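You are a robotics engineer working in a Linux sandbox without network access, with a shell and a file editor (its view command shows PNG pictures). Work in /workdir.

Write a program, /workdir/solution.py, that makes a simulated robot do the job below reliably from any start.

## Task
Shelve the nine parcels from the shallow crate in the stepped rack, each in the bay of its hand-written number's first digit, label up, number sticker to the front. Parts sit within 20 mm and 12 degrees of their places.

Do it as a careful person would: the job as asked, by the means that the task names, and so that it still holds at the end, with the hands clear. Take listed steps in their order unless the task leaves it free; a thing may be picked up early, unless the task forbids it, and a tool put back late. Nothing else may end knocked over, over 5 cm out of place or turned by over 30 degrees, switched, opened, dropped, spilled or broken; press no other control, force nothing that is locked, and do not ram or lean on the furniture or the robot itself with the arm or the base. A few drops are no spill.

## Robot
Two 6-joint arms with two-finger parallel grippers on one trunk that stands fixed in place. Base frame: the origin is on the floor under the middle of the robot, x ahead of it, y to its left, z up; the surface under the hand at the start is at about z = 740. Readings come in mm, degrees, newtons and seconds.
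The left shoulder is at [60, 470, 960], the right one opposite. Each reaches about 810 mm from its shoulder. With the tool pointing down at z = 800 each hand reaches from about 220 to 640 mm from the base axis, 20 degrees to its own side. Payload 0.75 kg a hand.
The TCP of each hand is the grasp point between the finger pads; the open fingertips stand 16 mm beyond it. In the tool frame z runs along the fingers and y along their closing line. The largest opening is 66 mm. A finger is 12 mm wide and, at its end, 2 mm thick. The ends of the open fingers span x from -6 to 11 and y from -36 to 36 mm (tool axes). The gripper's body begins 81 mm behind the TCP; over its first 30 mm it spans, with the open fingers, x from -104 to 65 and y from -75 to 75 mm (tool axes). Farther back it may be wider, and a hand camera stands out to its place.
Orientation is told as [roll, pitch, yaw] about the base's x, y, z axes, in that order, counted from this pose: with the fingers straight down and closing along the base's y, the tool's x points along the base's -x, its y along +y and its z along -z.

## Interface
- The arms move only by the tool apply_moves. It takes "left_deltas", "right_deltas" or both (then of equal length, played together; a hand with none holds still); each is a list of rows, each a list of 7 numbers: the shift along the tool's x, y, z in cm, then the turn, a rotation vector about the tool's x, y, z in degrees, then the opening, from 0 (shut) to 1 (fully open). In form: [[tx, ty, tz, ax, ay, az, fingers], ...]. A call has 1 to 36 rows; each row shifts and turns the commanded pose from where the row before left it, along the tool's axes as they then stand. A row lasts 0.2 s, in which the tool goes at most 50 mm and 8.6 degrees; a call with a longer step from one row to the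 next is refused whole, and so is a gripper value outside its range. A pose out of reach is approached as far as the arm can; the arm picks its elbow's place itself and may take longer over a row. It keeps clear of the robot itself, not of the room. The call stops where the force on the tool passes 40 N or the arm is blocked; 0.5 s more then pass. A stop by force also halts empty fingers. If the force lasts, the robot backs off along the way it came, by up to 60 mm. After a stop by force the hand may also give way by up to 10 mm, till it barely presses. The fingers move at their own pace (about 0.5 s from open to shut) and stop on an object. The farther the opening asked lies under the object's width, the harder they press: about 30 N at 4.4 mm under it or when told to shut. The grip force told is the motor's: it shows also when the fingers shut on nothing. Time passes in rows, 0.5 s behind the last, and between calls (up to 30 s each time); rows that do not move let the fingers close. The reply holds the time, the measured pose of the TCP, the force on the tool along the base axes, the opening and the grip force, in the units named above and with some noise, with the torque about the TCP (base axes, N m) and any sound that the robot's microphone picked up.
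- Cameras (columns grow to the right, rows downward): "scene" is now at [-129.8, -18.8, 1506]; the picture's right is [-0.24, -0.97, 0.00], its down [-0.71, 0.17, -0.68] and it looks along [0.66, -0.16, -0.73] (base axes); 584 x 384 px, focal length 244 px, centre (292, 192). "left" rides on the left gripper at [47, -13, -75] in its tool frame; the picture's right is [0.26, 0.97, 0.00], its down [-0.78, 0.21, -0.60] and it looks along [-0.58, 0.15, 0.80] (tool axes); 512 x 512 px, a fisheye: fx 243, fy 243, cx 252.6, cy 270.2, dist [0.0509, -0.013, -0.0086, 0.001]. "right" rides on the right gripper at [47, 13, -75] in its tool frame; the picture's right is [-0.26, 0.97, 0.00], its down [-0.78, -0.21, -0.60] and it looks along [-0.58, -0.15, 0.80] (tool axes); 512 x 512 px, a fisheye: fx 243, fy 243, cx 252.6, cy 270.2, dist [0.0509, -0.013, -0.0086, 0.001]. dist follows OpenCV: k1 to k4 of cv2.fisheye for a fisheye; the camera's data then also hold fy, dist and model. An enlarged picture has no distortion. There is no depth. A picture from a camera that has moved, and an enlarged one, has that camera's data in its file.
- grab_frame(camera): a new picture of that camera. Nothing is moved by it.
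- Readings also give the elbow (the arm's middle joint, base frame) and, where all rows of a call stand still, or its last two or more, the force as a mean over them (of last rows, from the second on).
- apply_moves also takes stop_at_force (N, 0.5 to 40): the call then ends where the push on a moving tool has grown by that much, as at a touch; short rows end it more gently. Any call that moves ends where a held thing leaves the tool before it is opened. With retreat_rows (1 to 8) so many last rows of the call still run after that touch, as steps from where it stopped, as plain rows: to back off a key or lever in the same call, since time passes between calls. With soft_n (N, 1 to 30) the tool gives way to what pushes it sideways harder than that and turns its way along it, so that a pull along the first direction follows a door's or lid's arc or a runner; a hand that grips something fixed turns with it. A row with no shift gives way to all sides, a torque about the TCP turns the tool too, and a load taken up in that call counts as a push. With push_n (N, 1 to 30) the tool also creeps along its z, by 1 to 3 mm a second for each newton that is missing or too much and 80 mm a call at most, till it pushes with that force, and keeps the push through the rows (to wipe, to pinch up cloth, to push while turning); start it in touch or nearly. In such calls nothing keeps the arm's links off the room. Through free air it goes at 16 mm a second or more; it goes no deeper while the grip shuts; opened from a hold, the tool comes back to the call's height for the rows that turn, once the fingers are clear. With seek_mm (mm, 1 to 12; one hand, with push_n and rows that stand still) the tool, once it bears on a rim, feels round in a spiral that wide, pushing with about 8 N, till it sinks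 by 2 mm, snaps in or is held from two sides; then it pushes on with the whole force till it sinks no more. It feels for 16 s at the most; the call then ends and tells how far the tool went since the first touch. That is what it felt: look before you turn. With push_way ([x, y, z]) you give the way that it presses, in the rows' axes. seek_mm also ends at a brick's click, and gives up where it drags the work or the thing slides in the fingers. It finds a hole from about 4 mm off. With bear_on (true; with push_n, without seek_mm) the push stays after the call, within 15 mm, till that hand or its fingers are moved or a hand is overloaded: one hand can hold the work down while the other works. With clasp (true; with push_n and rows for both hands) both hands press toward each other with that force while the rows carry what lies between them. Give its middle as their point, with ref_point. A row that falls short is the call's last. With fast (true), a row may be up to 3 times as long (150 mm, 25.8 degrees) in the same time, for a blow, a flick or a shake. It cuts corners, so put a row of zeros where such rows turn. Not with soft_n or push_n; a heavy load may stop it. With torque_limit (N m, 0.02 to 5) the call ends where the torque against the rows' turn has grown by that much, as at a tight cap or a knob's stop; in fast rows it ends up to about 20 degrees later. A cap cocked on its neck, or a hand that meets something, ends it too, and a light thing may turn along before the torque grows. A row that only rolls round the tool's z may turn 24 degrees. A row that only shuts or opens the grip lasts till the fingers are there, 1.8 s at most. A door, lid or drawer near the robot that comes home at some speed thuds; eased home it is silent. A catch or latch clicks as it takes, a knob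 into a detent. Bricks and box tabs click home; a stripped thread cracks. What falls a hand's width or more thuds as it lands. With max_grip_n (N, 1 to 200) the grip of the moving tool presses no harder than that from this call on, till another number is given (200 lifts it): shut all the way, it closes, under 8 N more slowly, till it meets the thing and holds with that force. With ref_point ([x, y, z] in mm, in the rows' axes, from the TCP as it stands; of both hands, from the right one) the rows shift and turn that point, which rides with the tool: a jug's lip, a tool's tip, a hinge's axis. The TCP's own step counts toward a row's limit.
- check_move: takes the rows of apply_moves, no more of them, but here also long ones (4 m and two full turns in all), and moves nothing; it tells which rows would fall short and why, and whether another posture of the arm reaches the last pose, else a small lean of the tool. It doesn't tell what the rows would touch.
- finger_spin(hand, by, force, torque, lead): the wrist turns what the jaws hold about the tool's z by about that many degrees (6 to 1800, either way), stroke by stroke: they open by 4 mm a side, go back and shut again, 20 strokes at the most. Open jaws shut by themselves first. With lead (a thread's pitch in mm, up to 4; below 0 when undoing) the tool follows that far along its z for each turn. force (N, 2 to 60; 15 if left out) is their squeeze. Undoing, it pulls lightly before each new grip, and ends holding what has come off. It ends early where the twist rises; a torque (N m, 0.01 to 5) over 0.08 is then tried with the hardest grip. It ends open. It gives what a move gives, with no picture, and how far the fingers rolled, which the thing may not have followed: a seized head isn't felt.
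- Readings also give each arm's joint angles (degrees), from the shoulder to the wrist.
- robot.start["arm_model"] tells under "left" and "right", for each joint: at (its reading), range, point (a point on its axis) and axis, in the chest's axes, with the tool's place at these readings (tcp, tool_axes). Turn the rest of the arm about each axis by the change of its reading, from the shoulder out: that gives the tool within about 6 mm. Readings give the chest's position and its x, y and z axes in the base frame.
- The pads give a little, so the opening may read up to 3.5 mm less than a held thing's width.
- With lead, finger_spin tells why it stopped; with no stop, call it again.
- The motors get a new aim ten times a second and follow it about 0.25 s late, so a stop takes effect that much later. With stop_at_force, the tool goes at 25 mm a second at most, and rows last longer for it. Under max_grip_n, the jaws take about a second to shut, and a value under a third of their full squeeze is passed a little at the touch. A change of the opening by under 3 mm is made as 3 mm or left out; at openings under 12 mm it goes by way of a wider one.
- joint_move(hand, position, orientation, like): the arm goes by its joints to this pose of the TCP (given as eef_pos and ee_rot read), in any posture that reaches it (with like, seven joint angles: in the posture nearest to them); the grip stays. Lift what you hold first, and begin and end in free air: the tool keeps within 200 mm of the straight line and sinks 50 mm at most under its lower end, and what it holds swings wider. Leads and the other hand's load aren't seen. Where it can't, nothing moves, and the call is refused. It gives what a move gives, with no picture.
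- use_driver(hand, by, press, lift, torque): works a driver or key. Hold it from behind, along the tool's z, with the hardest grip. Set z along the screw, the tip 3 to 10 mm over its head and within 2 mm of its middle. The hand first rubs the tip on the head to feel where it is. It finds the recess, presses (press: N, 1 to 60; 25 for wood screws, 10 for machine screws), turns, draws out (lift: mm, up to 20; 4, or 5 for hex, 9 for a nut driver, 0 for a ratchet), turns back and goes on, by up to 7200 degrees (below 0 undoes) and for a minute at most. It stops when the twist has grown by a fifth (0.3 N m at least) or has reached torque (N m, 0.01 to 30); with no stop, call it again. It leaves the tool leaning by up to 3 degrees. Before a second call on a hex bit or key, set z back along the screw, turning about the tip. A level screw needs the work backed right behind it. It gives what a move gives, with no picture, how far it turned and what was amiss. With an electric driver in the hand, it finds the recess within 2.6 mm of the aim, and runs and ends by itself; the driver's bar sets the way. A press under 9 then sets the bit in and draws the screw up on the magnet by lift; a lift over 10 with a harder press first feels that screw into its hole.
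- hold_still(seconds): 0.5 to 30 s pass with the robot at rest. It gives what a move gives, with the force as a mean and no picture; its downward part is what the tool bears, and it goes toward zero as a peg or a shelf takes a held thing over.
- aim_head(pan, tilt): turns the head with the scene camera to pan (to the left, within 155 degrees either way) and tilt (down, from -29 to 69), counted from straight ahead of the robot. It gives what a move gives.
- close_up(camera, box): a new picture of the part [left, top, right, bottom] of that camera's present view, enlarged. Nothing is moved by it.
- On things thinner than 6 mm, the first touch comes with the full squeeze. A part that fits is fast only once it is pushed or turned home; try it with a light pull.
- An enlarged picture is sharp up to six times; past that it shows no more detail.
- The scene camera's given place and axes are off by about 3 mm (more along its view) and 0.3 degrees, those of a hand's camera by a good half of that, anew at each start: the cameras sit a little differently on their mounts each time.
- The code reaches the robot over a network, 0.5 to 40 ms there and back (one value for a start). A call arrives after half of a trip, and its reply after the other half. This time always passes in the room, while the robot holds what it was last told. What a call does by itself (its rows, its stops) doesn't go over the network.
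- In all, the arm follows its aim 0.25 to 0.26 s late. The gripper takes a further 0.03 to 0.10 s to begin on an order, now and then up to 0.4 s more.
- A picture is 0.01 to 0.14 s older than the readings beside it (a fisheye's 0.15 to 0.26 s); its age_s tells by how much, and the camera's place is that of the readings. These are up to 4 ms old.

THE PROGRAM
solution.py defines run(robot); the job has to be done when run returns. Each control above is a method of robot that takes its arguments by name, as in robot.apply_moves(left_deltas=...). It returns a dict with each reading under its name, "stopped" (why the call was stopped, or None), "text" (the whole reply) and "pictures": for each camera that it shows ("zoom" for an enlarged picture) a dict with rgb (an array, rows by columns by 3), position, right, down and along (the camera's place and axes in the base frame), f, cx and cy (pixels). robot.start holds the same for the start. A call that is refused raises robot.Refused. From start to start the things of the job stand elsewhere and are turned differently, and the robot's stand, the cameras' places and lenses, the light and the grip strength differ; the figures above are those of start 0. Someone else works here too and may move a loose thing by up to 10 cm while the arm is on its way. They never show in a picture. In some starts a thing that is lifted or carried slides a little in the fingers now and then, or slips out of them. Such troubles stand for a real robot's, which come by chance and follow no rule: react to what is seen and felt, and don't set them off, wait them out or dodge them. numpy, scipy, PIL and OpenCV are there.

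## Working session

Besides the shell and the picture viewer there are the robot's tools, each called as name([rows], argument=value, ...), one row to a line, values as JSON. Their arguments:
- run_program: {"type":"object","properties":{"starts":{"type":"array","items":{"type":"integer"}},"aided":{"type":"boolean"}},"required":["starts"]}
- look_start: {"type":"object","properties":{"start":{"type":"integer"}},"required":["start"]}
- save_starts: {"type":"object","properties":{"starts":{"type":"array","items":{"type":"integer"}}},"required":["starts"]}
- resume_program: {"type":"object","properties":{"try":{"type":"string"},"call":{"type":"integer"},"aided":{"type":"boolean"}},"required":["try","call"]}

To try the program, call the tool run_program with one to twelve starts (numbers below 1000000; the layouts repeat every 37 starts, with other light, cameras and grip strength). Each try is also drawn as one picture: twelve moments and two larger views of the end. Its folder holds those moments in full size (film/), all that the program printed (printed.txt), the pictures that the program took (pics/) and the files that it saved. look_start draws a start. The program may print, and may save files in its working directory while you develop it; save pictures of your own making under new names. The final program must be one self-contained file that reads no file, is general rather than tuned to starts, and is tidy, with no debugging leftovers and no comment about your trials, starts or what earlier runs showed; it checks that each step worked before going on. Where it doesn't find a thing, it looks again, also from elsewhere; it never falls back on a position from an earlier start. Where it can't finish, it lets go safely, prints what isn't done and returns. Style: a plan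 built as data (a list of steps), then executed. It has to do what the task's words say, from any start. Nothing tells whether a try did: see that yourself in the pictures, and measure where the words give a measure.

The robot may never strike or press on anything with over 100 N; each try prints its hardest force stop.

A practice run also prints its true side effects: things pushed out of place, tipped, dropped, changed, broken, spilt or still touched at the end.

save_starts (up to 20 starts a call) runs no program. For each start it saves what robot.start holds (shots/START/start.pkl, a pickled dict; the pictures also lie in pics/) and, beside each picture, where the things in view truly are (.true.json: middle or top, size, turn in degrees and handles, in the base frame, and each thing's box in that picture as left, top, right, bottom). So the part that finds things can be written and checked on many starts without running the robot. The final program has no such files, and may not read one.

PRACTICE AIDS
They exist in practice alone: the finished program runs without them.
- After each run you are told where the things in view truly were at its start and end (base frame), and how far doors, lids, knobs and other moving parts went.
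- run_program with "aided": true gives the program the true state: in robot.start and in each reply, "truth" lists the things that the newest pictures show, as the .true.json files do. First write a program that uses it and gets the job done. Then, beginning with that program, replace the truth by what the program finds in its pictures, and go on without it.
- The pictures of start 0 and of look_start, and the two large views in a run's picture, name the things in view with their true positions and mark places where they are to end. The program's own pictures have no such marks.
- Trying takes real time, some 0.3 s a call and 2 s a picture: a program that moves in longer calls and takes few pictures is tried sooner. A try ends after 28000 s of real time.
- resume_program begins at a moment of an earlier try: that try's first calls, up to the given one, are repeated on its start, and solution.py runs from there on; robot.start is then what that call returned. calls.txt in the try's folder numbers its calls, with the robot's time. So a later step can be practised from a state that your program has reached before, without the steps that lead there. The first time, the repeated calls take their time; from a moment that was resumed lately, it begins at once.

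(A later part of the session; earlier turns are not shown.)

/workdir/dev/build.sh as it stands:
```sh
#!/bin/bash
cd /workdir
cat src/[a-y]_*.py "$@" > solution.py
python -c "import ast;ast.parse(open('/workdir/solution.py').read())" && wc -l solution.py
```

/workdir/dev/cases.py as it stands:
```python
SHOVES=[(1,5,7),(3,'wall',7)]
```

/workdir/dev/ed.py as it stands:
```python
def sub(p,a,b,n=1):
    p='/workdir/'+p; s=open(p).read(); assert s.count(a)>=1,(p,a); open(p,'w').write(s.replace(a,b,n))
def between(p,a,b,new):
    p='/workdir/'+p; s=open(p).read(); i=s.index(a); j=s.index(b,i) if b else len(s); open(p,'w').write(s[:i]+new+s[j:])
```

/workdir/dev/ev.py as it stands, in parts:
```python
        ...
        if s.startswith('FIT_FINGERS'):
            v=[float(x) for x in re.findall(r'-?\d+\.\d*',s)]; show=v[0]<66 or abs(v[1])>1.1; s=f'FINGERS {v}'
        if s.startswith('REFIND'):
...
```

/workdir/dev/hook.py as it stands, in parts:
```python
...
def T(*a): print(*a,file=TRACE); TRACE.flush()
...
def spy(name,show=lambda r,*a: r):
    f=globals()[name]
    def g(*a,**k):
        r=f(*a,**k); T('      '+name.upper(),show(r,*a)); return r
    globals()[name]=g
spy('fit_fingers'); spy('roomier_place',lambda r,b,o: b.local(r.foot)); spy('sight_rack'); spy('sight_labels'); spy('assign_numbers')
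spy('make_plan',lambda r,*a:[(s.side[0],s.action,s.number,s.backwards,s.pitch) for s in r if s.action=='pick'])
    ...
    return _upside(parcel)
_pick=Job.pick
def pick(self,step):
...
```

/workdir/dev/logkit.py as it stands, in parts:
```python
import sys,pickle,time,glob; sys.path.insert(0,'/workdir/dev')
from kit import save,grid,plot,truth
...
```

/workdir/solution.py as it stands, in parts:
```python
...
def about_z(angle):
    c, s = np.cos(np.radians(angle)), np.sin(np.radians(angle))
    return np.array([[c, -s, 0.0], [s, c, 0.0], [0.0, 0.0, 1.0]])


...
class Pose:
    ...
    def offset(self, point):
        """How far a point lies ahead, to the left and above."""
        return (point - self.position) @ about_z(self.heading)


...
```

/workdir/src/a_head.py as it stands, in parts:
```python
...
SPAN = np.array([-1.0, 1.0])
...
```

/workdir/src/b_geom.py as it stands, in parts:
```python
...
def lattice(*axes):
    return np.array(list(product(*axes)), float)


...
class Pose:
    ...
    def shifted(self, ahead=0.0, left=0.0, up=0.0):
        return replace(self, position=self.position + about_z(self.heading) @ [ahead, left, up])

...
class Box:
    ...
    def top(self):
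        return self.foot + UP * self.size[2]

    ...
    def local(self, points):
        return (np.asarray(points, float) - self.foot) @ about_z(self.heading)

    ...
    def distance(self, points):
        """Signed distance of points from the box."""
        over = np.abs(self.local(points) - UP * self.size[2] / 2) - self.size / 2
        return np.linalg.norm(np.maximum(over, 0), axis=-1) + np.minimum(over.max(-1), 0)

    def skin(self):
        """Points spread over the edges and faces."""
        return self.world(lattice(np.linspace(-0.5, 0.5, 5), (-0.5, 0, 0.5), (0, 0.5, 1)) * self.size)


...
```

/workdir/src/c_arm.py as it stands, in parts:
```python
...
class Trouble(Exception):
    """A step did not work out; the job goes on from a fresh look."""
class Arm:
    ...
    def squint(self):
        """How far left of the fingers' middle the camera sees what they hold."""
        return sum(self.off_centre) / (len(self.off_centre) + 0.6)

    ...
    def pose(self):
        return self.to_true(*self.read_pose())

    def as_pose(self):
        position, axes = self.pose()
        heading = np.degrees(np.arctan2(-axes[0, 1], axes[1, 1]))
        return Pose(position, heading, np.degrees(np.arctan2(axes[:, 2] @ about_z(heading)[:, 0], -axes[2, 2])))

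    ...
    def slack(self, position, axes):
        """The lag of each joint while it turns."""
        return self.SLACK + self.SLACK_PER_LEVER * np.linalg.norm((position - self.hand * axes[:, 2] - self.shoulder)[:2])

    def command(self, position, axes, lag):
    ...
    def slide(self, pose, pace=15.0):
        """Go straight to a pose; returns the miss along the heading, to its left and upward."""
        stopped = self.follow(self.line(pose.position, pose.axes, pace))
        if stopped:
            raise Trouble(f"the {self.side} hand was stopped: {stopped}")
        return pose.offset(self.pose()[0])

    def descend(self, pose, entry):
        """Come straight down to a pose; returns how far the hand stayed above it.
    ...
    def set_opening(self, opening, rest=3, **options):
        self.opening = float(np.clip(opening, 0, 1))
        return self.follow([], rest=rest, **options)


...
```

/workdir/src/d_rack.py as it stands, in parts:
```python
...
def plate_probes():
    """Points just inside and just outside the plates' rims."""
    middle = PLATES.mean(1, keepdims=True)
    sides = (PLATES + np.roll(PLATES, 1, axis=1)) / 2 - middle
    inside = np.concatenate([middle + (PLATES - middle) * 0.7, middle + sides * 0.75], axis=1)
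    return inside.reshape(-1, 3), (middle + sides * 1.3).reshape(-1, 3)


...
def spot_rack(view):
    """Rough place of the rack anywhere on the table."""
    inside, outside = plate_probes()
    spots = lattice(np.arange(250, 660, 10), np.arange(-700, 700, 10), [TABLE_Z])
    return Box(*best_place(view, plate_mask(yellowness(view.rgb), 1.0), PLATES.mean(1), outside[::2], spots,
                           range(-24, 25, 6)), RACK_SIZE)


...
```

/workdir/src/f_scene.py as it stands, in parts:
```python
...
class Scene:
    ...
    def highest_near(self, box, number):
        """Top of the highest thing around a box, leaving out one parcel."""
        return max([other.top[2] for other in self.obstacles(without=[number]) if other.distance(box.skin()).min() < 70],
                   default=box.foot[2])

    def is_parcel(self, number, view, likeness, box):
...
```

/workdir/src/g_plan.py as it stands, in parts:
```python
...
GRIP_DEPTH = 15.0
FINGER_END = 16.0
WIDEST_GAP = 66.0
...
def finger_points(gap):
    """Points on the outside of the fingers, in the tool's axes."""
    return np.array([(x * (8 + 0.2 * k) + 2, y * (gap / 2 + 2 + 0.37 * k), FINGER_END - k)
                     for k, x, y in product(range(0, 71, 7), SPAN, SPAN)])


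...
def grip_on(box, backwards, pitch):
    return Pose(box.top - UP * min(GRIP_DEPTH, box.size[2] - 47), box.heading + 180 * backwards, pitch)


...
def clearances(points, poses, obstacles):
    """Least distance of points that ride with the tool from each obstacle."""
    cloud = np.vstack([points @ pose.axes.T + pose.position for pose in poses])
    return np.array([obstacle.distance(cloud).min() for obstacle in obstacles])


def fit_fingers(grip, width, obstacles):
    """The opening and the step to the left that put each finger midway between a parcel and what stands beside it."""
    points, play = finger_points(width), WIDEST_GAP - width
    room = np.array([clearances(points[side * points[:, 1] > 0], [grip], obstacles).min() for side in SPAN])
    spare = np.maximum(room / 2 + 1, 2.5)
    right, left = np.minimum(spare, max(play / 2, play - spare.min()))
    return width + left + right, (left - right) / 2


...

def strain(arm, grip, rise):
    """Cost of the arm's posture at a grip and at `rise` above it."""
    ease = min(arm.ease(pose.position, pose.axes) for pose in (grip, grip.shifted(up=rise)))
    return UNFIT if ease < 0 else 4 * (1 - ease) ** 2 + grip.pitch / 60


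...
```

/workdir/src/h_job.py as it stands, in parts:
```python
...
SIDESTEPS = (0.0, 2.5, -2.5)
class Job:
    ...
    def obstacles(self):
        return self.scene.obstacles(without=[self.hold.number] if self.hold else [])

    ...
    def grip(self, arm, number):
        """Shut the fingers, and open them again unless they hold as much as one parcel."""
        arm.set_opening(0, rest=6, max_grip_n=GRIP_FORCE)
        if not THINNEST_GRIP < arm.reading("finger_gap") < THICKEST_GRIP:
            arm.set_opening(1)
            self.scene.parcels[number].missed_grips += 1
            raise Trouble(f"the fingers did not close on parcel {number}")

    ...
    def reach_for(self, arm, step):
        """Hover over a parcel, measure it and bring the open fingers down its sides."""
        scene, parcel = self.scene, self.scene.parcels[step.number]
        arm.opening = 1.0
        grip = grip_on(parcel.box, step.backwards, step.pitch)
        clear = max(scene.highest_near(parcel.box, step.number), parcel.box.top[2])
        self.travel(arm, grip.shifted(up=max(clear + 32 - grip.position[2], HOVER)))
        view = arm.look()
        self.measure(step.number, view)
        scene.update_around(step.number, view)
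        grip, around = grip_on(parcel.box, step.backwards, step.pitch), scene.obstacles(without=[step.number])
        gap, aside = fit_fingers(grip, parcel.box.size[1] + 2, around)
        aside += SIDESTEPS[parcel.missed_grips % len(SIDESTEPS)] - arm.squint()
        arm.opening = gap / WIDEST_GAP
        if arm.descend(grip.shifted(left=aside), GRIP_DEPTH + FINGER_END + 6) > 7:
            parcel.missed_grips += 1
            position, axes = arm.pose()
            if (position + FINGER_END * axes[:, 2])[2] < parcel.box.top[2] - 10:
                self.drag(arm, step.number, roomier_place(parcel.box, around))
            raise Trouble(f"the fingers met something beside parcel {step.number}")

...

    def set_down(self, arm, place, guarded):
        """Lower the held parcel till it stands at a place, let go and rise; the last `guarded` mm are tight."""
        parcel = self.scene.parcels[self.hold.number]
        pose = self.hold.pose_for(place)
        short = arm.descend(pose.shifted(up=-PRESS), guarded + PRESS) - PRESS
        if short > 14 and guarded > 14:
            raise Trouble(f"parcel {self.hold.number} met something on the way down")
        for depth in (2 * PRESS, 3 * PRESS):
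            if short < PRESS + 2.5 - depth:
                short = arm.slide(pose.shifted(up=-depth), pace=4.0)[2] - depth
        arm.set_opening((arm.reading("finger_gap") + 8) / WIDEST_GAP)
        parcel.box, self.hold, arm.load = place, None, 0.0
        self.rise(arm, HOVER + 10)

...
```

```bash
cd /workdir && python dev/ev.py '022_*' | grep -v "AGAIN\|INJECT true [24689]\|^PLAN" | cut -c1-150
```

```text
===== /workdir/runs/022_start130
  37 read_labels None None False 0.0 ASSIGN_NUMBERS ([4, 7, 6, 9, 1, 3, 2, 5, 8], np.float64(2.4892248996011404))
  47 pick left 1 False 34     INJECT shove 1 5 7 [  2.2 -35.5   0. ]
  74 pick left 3 False 0      TRUTH-OTHER 1 [498.  50. 776. -89.   0.] -> [503.   6. 776. -81.   0.]
  74 pick left 3 False 0      TRUTH-OTHER 5 [502. -44. 778.  94.   0.] -> [502. -49. 778.  96.   0.]
  82 pick left 3 False 0      INJECT shove 3 wall 7 [-0.2 33.1  0. ]
 113 find_rack None None False 54 TRUTH-OTHER 3 [489. 238. 774. -87.   0.] -> [488. 276. 774. -87.   0.]
 118 find_again None None False 0.0 INJECT true 7 [493. 144. 782.  91.   0.]
 118 find_again None None False 0.0 INJECT true 1 [503.   6. 776. -81.   0.]
 118 find_again None None False 0.0 INJECT true 3 [488. 276. 774. -87.   0.]
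 118 find_again None None False 0.0 INJECT true 5 [502. -48. 778.  96.   0.]
 120 pick right 5 True 18     FINGERS [61.88174924430124, -4.946463047473988]
 124 pick right 5 True 18     TROUBLE the fingers met something beside parcel 5
 136 pick right 1 False 34    FINGERS [66.0, 3.662670373916626]
 139 pick right 1 False 34    TROUBLE the fingers met something beside parcel 1
 151 pick left 3 False 0      FINGERS [66.0, -2.5576686710119247]
 155 pick left 3 False 0      TROUBLE the fingers met something beside parcel 3
 192 pick right 8 False 0     FINGERS [66.0, 4.001681556333208]
 366 shelve right 4 False 0.0 SLID 0.48 [ 2.5  5.  11. ] grip 10.0
 434 pick right 5 True 18     FINGERS [61.69352176408056, -4.852349307363646]
 438 pick right 5 True 18     TROUBLE the fingers met something beside parcel 5
 450 pick right 1 False 26    FINGERS [66.0, 3.662670373916626]
 459 pick right 1 False 26    TRUTH-OTHER 5 [504. -48. 778.  96.   0.] -> [507. -65. 778. 101.   0.]
 478 pick left 3 False 0      FINGERS [66.0, -2.5576686710119247]
 482 pick left 3 False 0      TROUBLE the fingers met something beside parcel 3
 494 pick left 3 False 0      FINGERS [66.0, -2.5576686710119247]
 498 pick left 3 False 0      TROUBLE the fingers met something beside parcel 3
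 503 find_rack None None False 54 TRUTH-OTHER 3 [492. 273. 774. -88.   0.] -> [498. 270. 774. -89.   0.]
 510 pick right 5 True 10     FINGERS [66.0, 3.951820053366031]
 561 pick left 3 False 0      FINGERS [66.0, -2.5576686710119247]
 566 pick left 3 False 0      ROOMIER_PLACE [ 0. 20.  0.]
 570 pick left 3 False 0      TROUBLE the fingers met something beside parcel 3
 576 find_rack None None False 54 TRUTH-OTHER 3 [498. 270. 774. -89.   0.] -> [496. 281. 774. -89.   0.]
 578 find_again None None False 0.0 REFIND_CRATE (array([ 2., 14.,  0.]), 0.0)
 583 pick left 3 False 26     TRUTH-OTHER shallow parcel crate [427.  93. 769. -88.   0.] -> [429. 108. 769. -87.   0.]
 583 pick left 3 False 26     FINGERS [66.0, -2.5576686710119247]
 593 pick left 3 False 26     ROOMIER_PLACE [ -0. -24.   0.]
 597 pick left 3 False 26     TROUBLE the fingers met something beside parcel 3
 602 find_rack None None False 54 TRUTH-OTHER 3 [496. 281. 774. -89.   0.] -> [496. 249. 774. -91.   0.]
 660 shelve right 3 False 0.0 TRUTH-OTHER 2 [ 299. -301.  819.  -86.    0.] -> [ 298. -295.  819.  -91.    0.]
 670 seek left None False 0.0 cpu 83.39469511300001
===== /workdir/runs/022_start5
  37 read_labels None None False 0.0 ASSIGN_NUMBERS ([6, 9, 7, 3, 1, 4, 2, 8, 5], np.float64(3.209442660590902))
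  39 pick left 1 False 0      LOCATE 0.55 shift [18. 26. -2.] 6.0
  39 pick left 1 False 0      TROUBLE parcel 1 is not where it was
  47 pick left 3 False 0      INJECT shove 3 wall 7 [ 0.1 30.1  0. ]
  77 find_rack None None False 54 TRUTH-OTHER 3 [439. 322. 774. -86.   0.] -> [441. 358. 774. -87.   0.]
  82 find_again None None False 0.0 INJECT true 7 [445. 229. 782.  92.   0.]
  82 find_again None None False 0.0 INJECT true 3 [441. 358. 774. -87.   0.]
  82 find_again None None False 0.0 INJECT true 1 [466. 161. 776. -88.   0.]
  82 find_again None None False 0.0 INJECT true 5 [456.  41. 778.  95.   0.]
  84 pick left 3 False 0      FINGERS [66.0, -2.4911337941884995]
  89 pick left 3 False 0      ROOMIER_PLACE [-0. 16.  0.]
  93 pick left 3 False 0      TROUBLE the fingers met something beside parcel 3
  98 find_rack None None False 54 TRUTH-OTHER 1 [466. 161. 776. -88.   0.] -> [466. 167. 776. -88.   0.]
  98 find_rack None None False 54 TRUTH-OTHER 2 [311.  93. 784.  95.   0.] -> [312.  98. 784.  95.   0.]
  98 find_rack None None False 54 TRUTH-OTHER 4 [296. 334. 780. -88.   0.] -> [295. 339. 780. -87.   0.]
  98 find_rack None None False 54 TRUTH-OTHER 5 [456.  41. 778.  95.   0.] -> [458.  47. 778.  96.   0.]
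  98 find_rack None None False 54 TRUTH-OTHER 6 [301. 253. 786. -86.   0.] -> [300. 259. 786. -86.   0.]
  98 find_rack None None False 54 TRUTH-OTHER 7 [445. 229. 782.  92.   0.] -> [444. 235. 782.  93.   0.]
  98 find_rack None None False 54 TRUTH-OTHER 8 [316.  12. 775. -85.   0.] -> [317.  18. 775. -84.   0.]
  98 find_rack None None False 54 TRUTH-OTHER 9 [306. 173. 773. -86.   0.] -> [306. 179. 773. -86.   0.]
 100 find_again None None False 0.0 REFIND_CRATE (array([0., 8., 0.]), 1.0)
 105 pick left 3 False 10     TRUTH-OTHER shallow parcel crate [377. 177. 769. -86.   0.] -> [377. 184. 769. -86.   0.]
 105 pick left 3 False 10     FINGERS [66.0, -2.4911337941884995]
 111 pick left 3 False 10     ROOMIER_PLACE [ -0. -20.   0.]
 115 pick left 3 False 10     TROUBLE the fingers met something beside parcel 3
 120 find_rack None None False 54 TRUTH-OTHER 3 [437. 360. 774. -89.   0.] -> [439. 333. 774. -89.   0.]
 152 pick right 3 False 0     LOCATE 0.97 shift [-3.  -9.6 -4. ] -0.5
 204 pick right 2 False 0     LOCATE 0.94 shift [-4.4 -9.5 -4. ] 0.0
 231 pick left 7 False 0      FINGERS [66.0, -2.0041317904061806]
 255 pick right 7 False 0     LOCATE 0.97 shift [-1.1 -9.  -4. ] -1.5
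 331 pick right 8 False 0     FINGERS [66.0, 4.530522198272038]
 357 pick left 6 False 0      LOCATE 0.95 shift [10.1 -1.7  0. ] 0.5
 434 pick right 9 False 0     LOCATE 0.98 shift [-2.1 -8.6 -4. ] 0.0
 461 pick left 4 True 0       FINGERS [66.0, 3.008683668093365]
 485 pick right 4 False 0     LOCATE 0.97 shift [10.  8. -4.] 0.0
 539 pick right 5 False 0     LOCATE 0.97 shift [ 9.1  8.1 -6. ] 0.0
 573 seek left None False 0.0 cpu 59.547343364999996
===== /workdir/runs/022_start80
  37 read_labels None None False 0.0 ASSIGN_NUMBERS ([3, 9, 6, 1, 4, 7, 2, 8, 5], np.float64(2.4862805419502365))
  45 pick left 1 False 10     INJECT shove 1 5 7 [  2.3 -35.1   0. ]
  73 pick left 3 False 0      TRUTH-OTHER 1 [497. 133. 776. -94.   0.] -> [501.  86. 776. -89.   0.]
  80 pick left 3 False 0      INJECT shove 3 wall 7 [-0.2 37.4  0. ]
 112 find_rack None None False 54 TRUTH-OTHER 3 [504. 321. 774. -92.   0.] -> [509. 358. 774. -92.   0.]
 117 find_again None None False 0.0 INJECT true 3 [509. 358. 774. -92.   0.]
 117 find_again None None False 0.0 INJECT true 1 [501.  86. 776. -89.   0.]
 117 find_again None None False 0.0 INJECT true 7 [501. 227. 782.  86.   0.]
 117 find_again None None False 0.0 INJECT true 5 [493.  35. 778.  91.   0.]
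 119 pick left 3 False 0      LOCATE 0.38 shift [ 1.6 12.6  6. ] 0.0
 119 pick left 3 False 0      TROUBLE parcel 3 is not where it was
 131 pick left 7 False 0      FINGERS [66.0, 5.7166052758693695]
 237 pick left 5 True 10      FINGERS [62.444249359520555, -4.971596977488341]
 242 pick left 5 True 10      TROUBLE the fingers met something beside parcel 5
 254 pick left 1 False 10     FINGERS [66.0, 3.960785888135433]
 258 pick left 1 False 10     TROUBLE the fingers met something beside parcel 1
 333 pick left 6 False 0      SLID 0.74 [-1. -1. -4.] grip 14.1
 428 pick left 4 False 0      FINGERS [66.0, -3.123295919825944]
 438 pick left 4 False 0      SLID 0.68 [-1. -1. -4.] grip 15.4
 478 pick right 8 False 10    FINGERS [66.0, 3.0828672772614705]
 506 pick left 5 True 26      FINGERS [60.41178512644335, -3.9553648609497376]
 511 pick left 5 True 26      TROUBLE the fingers met something beside parcel 5
 523 pick left 1 False 10     FINGERS [66.0, 3.960785888135433]
 527 pick left 1 False 10     TROUBLE the fingers met something beside parcel 1
 532 find_rack None None False 54 TRUTH-OTHER 5 [496.  31. 778.  91.   0.] -> [498.  26. 778.  90.   0.]
 539 pick left 1 False 0      FINGERS [66.0, 3.960785888135433]
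 543 pick left 1 False 0      TROUBLE the fingers met something beside parcel 1
 548 find_rack None None False 54 TRUTH-OTHER 5 [498.  26. 778.  90.   0.] -> [500.  19. 778.  89.   0.]
 555 pick left 5 True 26      FINGERS [57.69021293834367, -2.5945787668998954]
 560 pick left 5 True 26      TROUBLE the fingers met something beside parcel 5
 572 pick left 1 False 10     FINGERS [66.0, 3.960785888135433]
 580 pick left 1 False 10     TRUTH-OTHER 5 [503.  17. 778.  89.   0.] -> [504.  12. 778.  91.   0.]
 624 pick left 5 True 26      FINGERS [66.0, 5.452258766001224]
 687 seek left None False 0.0 cpu 81.642818435
```

```bash
cd /workdir/dev && cat > /tmp/e2.py <<'EOF'
import sys; sys.path.insert(0,'/workdir/dev')
from ed import sub, between
between('src/g_plan.py','def fit_fingers','def strain','''def room_beside(grip, width, obstacles):
    """How far the right and the left finger could move out from a parcel's sides."""
    points = finger_points(width)
    return np.array([clearances(points[side * points[:, 1] > 0], [grip], obstacles).min() for side in SPAN])


def fit_fingers(width, room):
    """The opening and the step to the left that put each finger in the middle of its room."""
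    spare, play = np.maximum(room / 2 + 1, 2.5), WIDEST_GAP - width
    right, left = np.minimum(spare, max(play / 2, play - spare.min()))
    return width + left + right, (left - right) / 2


''')
between('src/h_job.py','        grip, around = grip_on','    def set_down','''        grip, width = grip_on(parcel.box, step.backwards, step.pitch), parcel.box.size[1] + 2
        room = room_beside(grip, width, scene.obstacles(without=[step.number]))
        gap, aside = fit_fingers(width, room)
        aside += SIDESTEPS[parcel.missed_grips % len(SIDESTEPS)] - arm.squint()
        arm.opening = gap / WIDEST_GAP
        if arm.descend(grip.shifted(left=aside), GRIP_DEPTH + FINGER_END + 6) > 7:
            parcel.missed_grips += 1
            position, axes = arm.pose()
            if (position + FINGER_END * axes[:, 2])[2] < parcel.box.top[2] - 10:
                self.drag(arm, step.number, np.clip((room[1] - room[0]) / 2, -20, 20))
            raise Trouble(f"the fingers met something beside parcel {step.number}")

    def drag(self, arm, number, left):
        """Pinch a parcel by as much of it as the fingers reach and draw it sideways."""
        here, parcel = arm.as_pose(), self.scene.parcels[number]
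        arm.slide(here, pace=3.0)
        self.grip(arm, number)
        there = here.shifted(left=left)
        arm.slide(there, pace=3.0)
        arm.set_opening(1)
        parcel.box = replace(parcel.box, foot=parcel.box.foot + there.position - here.position)
        parcel.missed_grips = 0

''')
sub('dev/hook.py',"spy('fit_fingers'); spy('roomier_place',lambda r,b,o: b.local(r.foot));","spy('fit_fingers',lambda r,w,room:(round(float(r[0]),1),round(float(r[1]),1),room));")
sub('dev/hook.py',"_pick=Job.pick","""_drag=Job.drag
def drag(self,arm,number,left): T('      ROOMIER drag',left); _drag(self,arm,number,left)
Job.drag=drag
_pick=Job.pick""")
sub('dev/ev.py',"show=v[0]<66 or abs(v[1])>1.1;","show=v[0]<64 or min(v[2:])<3;")
EOF
python /tmp/e2.py && cd /workdir && dev/build.sh dev/hook.py dev/shove.py dev/cases.py
```

```text
1760 solution.py
```

run_program(starts=[130,5], aided=true)

```text
start 130: the program ran to its end; ended at 1193 s after 661 calls; force stops 1, the hardest at 40 N; side effects: none; picture: runs/023_start130/film.png
truly, at the start (base frame, mm): small parcel middle [498.0, 50.0, 776.0], turned -89.0 degrees; small parcel middle [357.0, 10.0, 784.0], turned 94.0 degrees; small parcel middle [489.0, 238.0, 774.0], turned -87.0 degrees; small parcel middle [346.0, 251.0, 780.0], turned -89.0 degrees; small parcel middle [502.0, -44.0, 778.0], turned 94.0 degrees; small parcel middle [350.0, 171.0, 786.0], turned -87.0 degrees; small parcel middle [493.0, 144.0, 782.0], turned 91.0 degrees; small parcel middle [361.0, -71.0, 775.0], turned -86.0 degrees; small parcel middle [354.0, 90.0, 773.0], turned -87.0 degrees; stepped parcel rack middle [366.0, -375.0, 842.0], turned -90.0 degrees; shallow parcel crate middle [424.0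, 94.0, 769.0], turned -87.0 degrees; battery cover middle [230.0, 395.0, 748.0], turned -3.0 degrees; battery cover middle [320.0, 395.0, 748.0], turned 3.0 degrees
truly, at the end (base frame, mm): small parcel middle [295.0, -223.0, 811.0], turned -89.0 degrees; small parcel middle [302.0, -296.0, 819.0], turned -93.0 degrees; small parcel middle [296.0, -374.0, 809.0], turned -90.0 degrees; small parcel middle [298.0, -454.0, 815.0], turned -89.0 degrees; small parcel middle [299.0, -527.0, 813.0], turned -89.0 degrees; small parcel middle [434.0, -260.0, 886.0], turned -90.0 degrees; small parcel middle [437.0, -336.0, 882.0], turned -90.0 degrees; small parcel middle [436.0, -412.0, 875.0], turned -89.0 degrees; small parcel middle [436.0, -488.0, 873.0], turned -90.0 degrees; handheld scanner middle [281.0, 598.0, 751.0], turned -89.0 degrees; handheld scanner middle [281.0, 695.0, 751.0], turned -92.0 degrees; handheld scanner middle [281.0, 500.0, 751.0], turned -93.0 degrees; charging dock middle [445.0, 645.0, 761.0], turned -90.0 degrees; handheld scanner middle [281.0, 792.0, 751.0], turned -87.0 degrees; battery cover middle [320.0, 395.0, 748.0], turned 3.0 degrees; battery cover middle [230.0, 395.0, 748.0], turned -3.0 degrees
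parcel 1 is not where it was
the fingers met something beside parcel 3
the fingers met something beside parcel 3
the fingers met something beside parcel 3
the fingers met something beside parcel 3
the fingers met something beside parcel 3
the fingers met something beside parcel 3
All nine parcels are shelved.

start 5: the program ran to its end; ended at 1452 s after 793 calls; force stops 0; side effects: none; picture: runs/023_start5/film.png
truly, at the start (base frame, mm): small parcel middle [451.0, 135.0, 776.0], turned -88.0 degrees; small parcel middle [311.0, 93.0, 784.0], turned 95.0 degrees; small parcel middle [439.0, 322.0, 774.0], turned -86.0 degrees; small parcel middle [296.0, 334.0, 780.0], turned -88.0 degrees; small parcel middle [456.0, 41.0, 778.0], turned 95.0 degrees; small parcel middle [301.0, 253.0, 786.0], turned -86.0 degrees; small parcel middle [445.0, 229.0, 782.0], turned 92.0 degrees; small parcel middle [316.0, 12.0, 775.0], turned -85.0 degrees; small parcel middle [306.0, 173.0, 773.0], turned -86.0 degrees; stepped parcel rack middle [365.0, -275.0, 842.0], turned -90.0 degrees; shallow parcel crate middle [377.0, 177.0, 769.0], turned -86.0 degrees
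truly, at the end (base frame, mm): small parcel middle [296.0, -119.0, 811.0], turned -90.0 degrees; small parcel middle [296.0, -194.0, 819.0], turned -89.0 degrees; small parcel middle [297.0, -273.0, 809.0], turned -89.0 degrees; small parcel middle [294.0, -353.0, 815.0], turned -88.0 degrees; small parcel middle [296.0, -426.0, 813.0], turned -91.0 degrees; small parcel middle [433.0, -160.0, 886.0], turned -91.0 degrees; small parcel middle [435.0, -235.0, 882.0], turned -90.0 degrees; small parcel middle [433.0, -313.0, 875.0], turned -89.0 degrees; small parcel middle [440.0, -387.0, 873.0], turned -90.0 degrees; handheld scanner middle [281.0, 600.0, 751.0], turned -93.0 degrees; handheld scanner middle [281.0, 698.0, 751.0], turned -89.0 degrees; battery cover middle [320.0, 495.0, 748.0], turned 3.0 degrees; battery cover middle [230.0, 495.0, 748.0], turned -3.0 degrees; battery cover middle [410.0, 495.0, 748.0], turned 1.0 degrees; handheld scanner middle [281.0, 795.0, 751.0], turned -92.0 degrees; charging dock middle [445.0, 745.0, 761.0], turned -90.0 degrees
the fingers met something beside parcel 5
the fingers met something beside parcel 1
the fingers met something beside parcel 3
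the fingers met something beside parcel 1
the fingers met something beside parcel 3
the fingers met something beside parcel 5
the fingers met something beside parcel 1
the fingers met something beside parcel 3
the fingers met something beside parcel 5
the fingers met something beside parcel 5
the fingers met something beside parcel 5
the fingers met something beside parcel 5
the fingers met something beside parcel 3
All nine parcels are shelved.
```

```bash
cd /workdir && python dev/ev.py '023_*' | grep -v "AGAIN\|INJECT true [246789]\|^PLAN\|stops so far" | cut -c1-130; grep -n -B6 -A3 "stops so far" runs/023_start130/trace.txt | head -24 | cut -c1-260
```

```text
===== /workdir/runs/023_start130
  37 read_labels None None False 0.0 ASSIGN_NUMBERS ([7, 4, 6, 1, 3, 9, 2, 5, 8], np.float64(2.6027762785709214))
  46 pick left 1 False 34     INJECT shove 1 5 7 [  2.2 -35.3   0. ]
  74 pick left 3 False 0      TRUTH-OTHER 1 [498.  50. 776. -89.   0.] -> [502.   5. 776. -81.   0.]
  74 pick left 3 False 0      TRUTH-OTHER 2 [357.  10. 784.  94.   0.] -> [358.   4. 784.  87.   0.]
  74 pick left 3 False 0      TRUTH-OTHER 5 [502. -44. 778.  94.   0.] -> [504. -52. 778.  97.   0.]
  80 pick left 3 False 0      INJECT shove 3 wall 7 [ 0.1 35.9  0. ]
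 112 find_rack None None False 54 TRUTH-OTHER 3 [489. 238. 774. -87.   0.] -> [492. 276. 774. -87.   0.]
 117 find_again None None False 0.0 INJECT true 1 [502.   5. 776. -81.   0.]
 117 find_again None None False 0.0 INJECT true 3 [492. 276. 774. -87.   0.]
 117 find_again None None False 0.0 INJECT true 5 [504. -52. 778.  97.   0.]
 119 pick right 5 True 18     TRUTH-OTHER 1 [502.   5. 776. -81.   0.] -> [501.  68. 776. -79.   0.]
 119 pick right 5 True 18     FINGERS [60.1, -4.0, 19.0, -6.0]
 170 pick right 1 False 26    LOCATE 0.38 shift [-4.1 22.9  0. ] 0.0
 170 pick right 1 False 26    TROUBLE parcel 1 is not where it was
 182 pick left 3 False 0      FINGERS [66.0, -2.6, 54.1, -3.8]
 186 pick left 3 False 0      TROUBLE the fingers met something beside parcel 3
 191 find_rack None None False 54 TRUTH-OTHER 3 [492. 276. 774. -87.   0.] -> [497. 273. 774. -88.   0.]
 354 shelve right 1 False 0.0 TRUTH-OTHER 2 [ 302. -294.  819.  -90.    0.] -> [ 302. -302.  819.  -90.    0.]
 515 pick left 3 False 0      FINGERS [66.0, -2.6, 57.7, -4.1]
 519 pick left 3 False 0      TROUBLE the fingers met something beside parcel 3
 531 pick left 3 False 0      FINGERS [66.0, -2.6, 53.2, -4.9]
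 535 pick left 3 False 0      TROUBLE the fingers met something beside parcel 3
 547 pick left 3 False 0      FINGERS [66.0, -2.6, 50.6, -4.5]
 551 pick left 3 False 0      TROUBLE the fingers met something beside parcel 3
 563 pick left 3 False 0      FINGERS [66.0, -2.6, 51.5, -4.2]
 567 pick left 3 False 0      TROUBLE the fingers met something beside parcel 3
 579 pick left 3 False 0      FINGERS [66.0, -2.6, 50.2, -4.7]
 586 pick left 3 False 0      ROOMIER drag -20.0
 590 pick left 3 False 0      TROUBLE the fingers met something beside parcel 3
 595 find_rack None None False 54 TRUTH-OTHER 3 [505. 270. 774. -88.   0.] -> [505. 237. 774. -90.   0.]
 651 shelve right 3 False 0.0 TRUTH-OTHER 2 [ 302. -302.  819.  -90.    0.] -> [ 302. -296.  819.  -93.    0.]
 661 seek left None False 0.0 cpu 74.328460724
===== /workdir/runs/023_start5
  37 read_labels None None False 0.0 ASSIGN_NUMBERS ([7, 6, 9, 1, 3, 4, 2, 5, 8], np.float64(3.6185191457830435))
  45 pick left 1 False 0      INJECT shove 1 5 7 [  2.9 -35.2   0. ]
  74 pick left 3 False 0      TRUTH-OTHER 1 [451. 135. 776. -88.   0.] -> [458.  87. 776. -88.   0.]
  74 pick left 3 False 0      TRUTH-OTHER 5 [456.  41. 778.  95.   0.] -> [457.  36. 778.  92.   0.]
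  80 pick left 3 False 0      INJECT shove 3 wall 7 [-0.5 30.1  0. ]
 111 find_rack None None False 54 TRUTH-OTHER 3 [439. 322. 774. -86.   0.] -> [442. 358. 774. -88.   0.]
 116 find_again None None False 0.0 INJECT true 1 [458.  87. 776. -88.   0.]
 116 find_again None None False 0.0 INJECT true 3 [442. 358. 774. -88.   0.]
 116 find_again None None False 0.0 INJECT true 5 [457.  36. 778.  92.   0.]
 118 pick left 5 True 10      FINGERS [66.0, -6.4, 28.8, -6.4]
 122 pick left 5 True 10      TROUBLE the fingers met something beside parcel 5
 134 pick left 1 False 10     FINGERS [66.0, 3.5, -8.6, 57.4]
 138 pick left 1 False 10     TROUBLE the fingers met something beside parcel 1
 150 pick left 3 False 0      FINGERS [66.0, -2.4, 51.6, -4.4]
 155 pick left 3 False 0      TROUBLE the fingers met something beside parcel 3
 269 pick left 6 False 0      LOCATE 0.95 shift [10.3 -2.1  0. ] 0.0
 295 pick right 6 False 0     LOCATE 0.97 shift [-2.4 -8.7 -4. ] 1.0
 346 pick right 9 False 0     LOCATE 0.97 shift [-3.  -9.3 -2. ] 0.0
 421 pick right 4 False 0     LOCATE 0.97 shift [-1.2 -9.7 -4. ] 0.0
 447 pick left 1 False 10     FINGERS [66.0, 3.5, -8.6, 57.0]
 450 pick left 1 False 10     TROUBLE the fingers met something beside parcel 1
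 462 pick left 3 False 0      FINGERS [66.0, -2.4, 55.7, -4.4]
 466 pick left 3 False 0      TROUBLE the fingers met something beside parcel 3
 478 pick left 5 True 18      FINGERS [63.9, -5.4, 24.5, -4.8]
 482 pick left 5 True 18      TROUBLE the fingers met something beside parcel 5
 487 find_rack None None False 54 TRUTH-OTHER 5 [459.  33. 778.  91.   0.] -> [459.  28. 778.  91.   0.]
 494 pick left 1 False 0      FINGERS [66.0, 3.5, -5.7, 54.8]
 497 pick left 1 False 0      TROUBLE the fingers met something beside parcel 1
 509 pick left 3 False 0      FINGERS [66.0, -2.4, 55.9, -4.3]
 513 pick left 3 False 0      TROUBLE the fingers met something beside parcel 3
 518 find_rack None None False 54 TRUTH-OTHER 3 [442. 358. 774. -88.   0.] -> [447. 357. 774. -88.   0.]
 525 pick left 5 True 18      FINGERS [61.9, -4.4, 20.5, -1.7]
 530 pick left 5 True 18      ROOMIER drag -11.0830202934582
 534 pick left 5 True 18      TROUBLE the fingers met something beside parcel 5
 539 find_rack None None False 54 TRUTH-OTHER 5 [459.  28. 778.  91.   0.] -> [462.   8. 778.  91.   0.]
 546 pick left 5 True 26      FINGERS [57.5, 2.2, 2.9, 11.7]
 552 pick left 5 True 26      ROOMIER drag 4.386339064288755
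 556 pick left 5 True 26      TROUBLE the fingers met something beside parcel 5
 568 pick left 5 True 26      FINGERS [57.9, 2.4, 1.5, 12.5]
 574 pick left 5 True 26      ROOMIER drag 5.488297430857932
 578 pick left 5 True 26      TROUBLE the fingers met something beside parcel 5
 589 pick left 5 True 18      TEXT ['left hand out of reach, approached as far as the arm can: row 22 (row 22: the arm is stretche
 590 pick left 5 True 18      FINGERS [56.0, 1.4, 1.8, 8.7]
 596 pick left 5 True 18      ROOMIER drag 3.4427208712300907
 600 pick left 5 True 18      TROUBLE the fingers met something beside parcel 5
 605 find_rack None None False 54 TRUTH-OTHER 5 [461.   6. 778.  91.   0.] -> [462.   1. 778.  91.   0.]
 612 pick left 5 True 26      FINGERS [57.6, 1.9, 3.7, 11.2]
 637 pick right 5 False 0     LOCATE 0.97 shift [11.1 12.1 -4. ] 0.5
 714 pick left 3 False 0      FINGERS [66.0, -2.4, 55.3, -4.6]
 719 pick left 3 False 0      ROOMIER drag -20.0
 723 pick left 3 False 0      TROUBLE the fingers met something beside parcel 3
 728 find_rack None None False 54 TRUTH-OTHER 3 [450. 347. 774. -88.   0.] -> [454. 319. 774. -89.   0.]
 759 pick right 3 False 10    LOCATE 0.97 shift [  1.5 -11.9  -4. ] 0.0
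 783 shelve right 3 False 0.0 TRUTH-OTHER 2 [ 296. -199.  819.  -87.    0.] -> [ 296. -194.  819.  -89.    0.]
 793 seek left None False 0.0 cpu 99.20841979100001
1493-        miss [2.2 0.7 2.1] [-0.  -0.5  0.2] [ 0.8  1.3  1.2 -1.6 -1.  -0. ]
1494-647 1177.2 right 6  [ 296.4 -372.9  824.5] 0.1 10.8 F [-1.7, -0.7, 4.9] gap 53.8 11.8 
1495-        miss [1.4 1.2 1.9] [ 0.5 -0.6  0.3] [-0.   2.2  0.8  0.6 -0.1  0. ]
1496-648 1179.0 right 6  [ 298.3 -372.9  821.7] -0.0 11.0 F [-4.5, -1.5, 19.2] gap 53.8 12.0 
1497-        miss [3.3 1.3 5.1] [ 0.4 -0.9  0.2] [-0.4  6.8  2.9  0.2 -1.8  0. ]
1498-649 1179.7 right 3  [ 298.3 -373.7  821.6] -0.1 10.9 F [-0.6, -1.0, 2.5] gap 59.6 0.1 stopped in row 1 (right hand): the force on the tool passed its limit at 40 N (the readings are from after the stop); the commanded pose is now the measured one
1499:   TEXT ['stops so far: 1, the hardest at 40 N']
1500-650 1182.4 right 11  [ 297.9 -373.   893.1] 0.0 11.2 F [2.1, -0.2, -3.6] gap 61.9 0.1 
1501:   TEXT ['stops so far: 1, the hardest at 40 N']
1502-        miss [-0.4  0.7  1.5] [ 0.  -0.2  0.1] [ 1.2 -1.4 -0.7 -1.3 -0.4 -0. ]
1503-651 grab_frame {'camera': 'right'}
1504-   TRUTH-OTHER 2 [ 302. -302.  819.  -90.    0.] -> [ 302. -296.  819.  -93.    0.]
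1505-      TRUTH 3 [ 284. -373.  935.  -90.    1.] -> [ 296. -374.  809.  -90.    0.]
1506-   TRUTH-OTHER 4 [ 298. -450.  815.  -90.    0.] -> [ 298. -454.  815.  -89.    0.]
1507-      LOCATE 0.96 shift [ 2.9 -0.5 -4. ] 0.0
1508--- free_hands None None False 0.0 0.0 0.0
1509-652 1185.5 right 10  [ 298.2 -372.7  959.9] -0.2 11.2 F [0.4, 0.8, -4.9] gap 61.9 0.1 
1510:   TEXT ['stops so far: 1, the hardest at 40 N']
1511-        miss [ 0.3  0.4 -0.1] [ 0.1 -0.  -0.2] [-0.7 -1.7 -1.6  1.1  1.   0. ]
1512--- park left None False 0.0 0.0 0.0
1513-653 1188.0 left 10  [ 280.5  600.  1098.8] 0.1 -0.2 F [0.0, -0.5, -4.8] gap 61.9 0.1 
1514:   TEXT ['stops so far: 1, the hardest at 40 N']
1515-        miss [ 0.5 -0.  -1.2] [-0.   0.2  0.1] [ 0.6 -1.4 -1.7  0.4  1.1  0. ]
1516--- park right None False 0.0 0.0 0.0
```

```bash
cd /workdir/dev && cat > /tmp/e3.py <<'EOF'
import sys; sys.path.insert(0,'/workdir/dev')
from ed import sub, between
between('src/h_job.py','    def drag','    def set_down','''    def drag(self, arm, number, left):
        """Pinch a parcel by as much of it as the fingers reach and draw it sideways."""
        here, parcel = arm.as_pose(), self.scene.parcels[number]
        arm.slide(here, pace=3.0)
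        self.grip(arm, number)
        arm.slide(here.shifted(left=here.offset(parcel.box.foot)[1] - arm.squint() + left), pace=3.0)
        arm.set_opening(1)
        parcel.box = replace(parcel.box, foot=parcel.box.foot + about_z(here.heading)[:, 1] * left)
        parcel.missed_grips = 0

''')
EOF
python /tmp/e3.py && cd /workdir && dev/build.sh && awk 'length>120{print FILENAME": "FNR": "length}' src/*.py; python -m pyflakes solution.py 2>/dev/null || echo nopyflakes; python - <<'EOF'
import ast,re
s=open('/workdir/solution.py').read(); t=ast.parse(s)
names=[n.name for n in ast.walk(t) if isinstance(n,(ast.FunctionDef,ast.ClassDef))]+[x.id for n in t.body if isinstance(n,ast.Assign) for x in ast.walk(n.targets[0]) if isinstance(x,ast.Name)]
print([n for n in names if len(re.findall(r'\b'+n+r'\b',s))<2])
for f in ast.walk(t):
    if isinstance(f,ast.FunctionDef):
        used={x.id for x in ast.walk(f) if isinstance(x,ast.Name) and isinstance(x.ctx,ast.Load)}
        un=[a.arg for a in f.args.args if a.arg not in used and a.arg!='self']+[x.id for x in ast.walk(f) if isinstance(x,ast.Name) and isinstance(x.ctx,ast.Store) and x.id not in used and x.id!='_']
        if un: print(f.name,un)
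EOF
```

```text
1630 solution.py
src/c_arm.py: 149: 122
src/f_scene.py: 57: 121
nopyflakes
[]
spot_rack ['inside']
find_parcels ['step']
read_labels ['step']
sight_plates ['step']
find_again ['step']
check_rack ['step']
free_hands ['step']
let_go ['step']
```

```bash
cd /workdir && grep -n "def drag" -A10 src/h_job.py && python - <<'EOF'
import sys; sys.path.insert(0,'/workdir/dev')
from ed import sub
sub('src/c_arm.py','''        return self.SLACK + self.SLACK_PER_LEVER * np.linalg.norm((position - self.hand * axes[:, 2] - self.shoulder)[:2])
''','''        lever = np.linalg.norm((position - self.hand * axes[:, 2] - self.shoulder)[:2])
        return self.SLACK + self.SLACK_PER_LEVER * lever
''')
sub('src/f_scene.py','''        return max([other.top[2] for other in self.obstacles(without=[number]) if other.distance(box.skin()).min() < 70],
                   default=box.foot[2])
''','''        near = [other for other in self.obstacles(without=[number]) if other.distance(box.skin()).min() < 70]
        return max([other.top[2] for other in near], default=box.foot[2])
''')
sub('src/d_rack.py','''    inside, outside = plate_probes()
    spots = lattice(np.arange(250''','''    _, outside = plate_probes()
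    spots = lattice(np.arange(250''')
EOF
awk 'length>120{print FILENAME": "FNR": "length}' src/*.py; dev/build.sh dev/hook.py
```

```text
233:    def drag(self, arm, number, left):
234-        """Pinch a parcel by as much of it as the fingers reach and draw it sideways."""
235-        here, parcel = arm.as_pose(), self.scene.parcels[number]
236-        arm.slide(here, pace=3.0)
237-        self.grip(arm, number)
238-        arm.slide(here.shifted(left=here.offset(parcel.box.foot)[1] - arm.squint() + left), pace=3.0)
239-        arm.set_opening(1)
240-        parcel.box = replace(parcel.box, foot=parcel.box.foot + about_z(here.heading)[:, 1] * left)
241-        parcel.missed_grips = 0
242-
243-    def set_down(self, arm, place, guarded):
1725 solution.py
```

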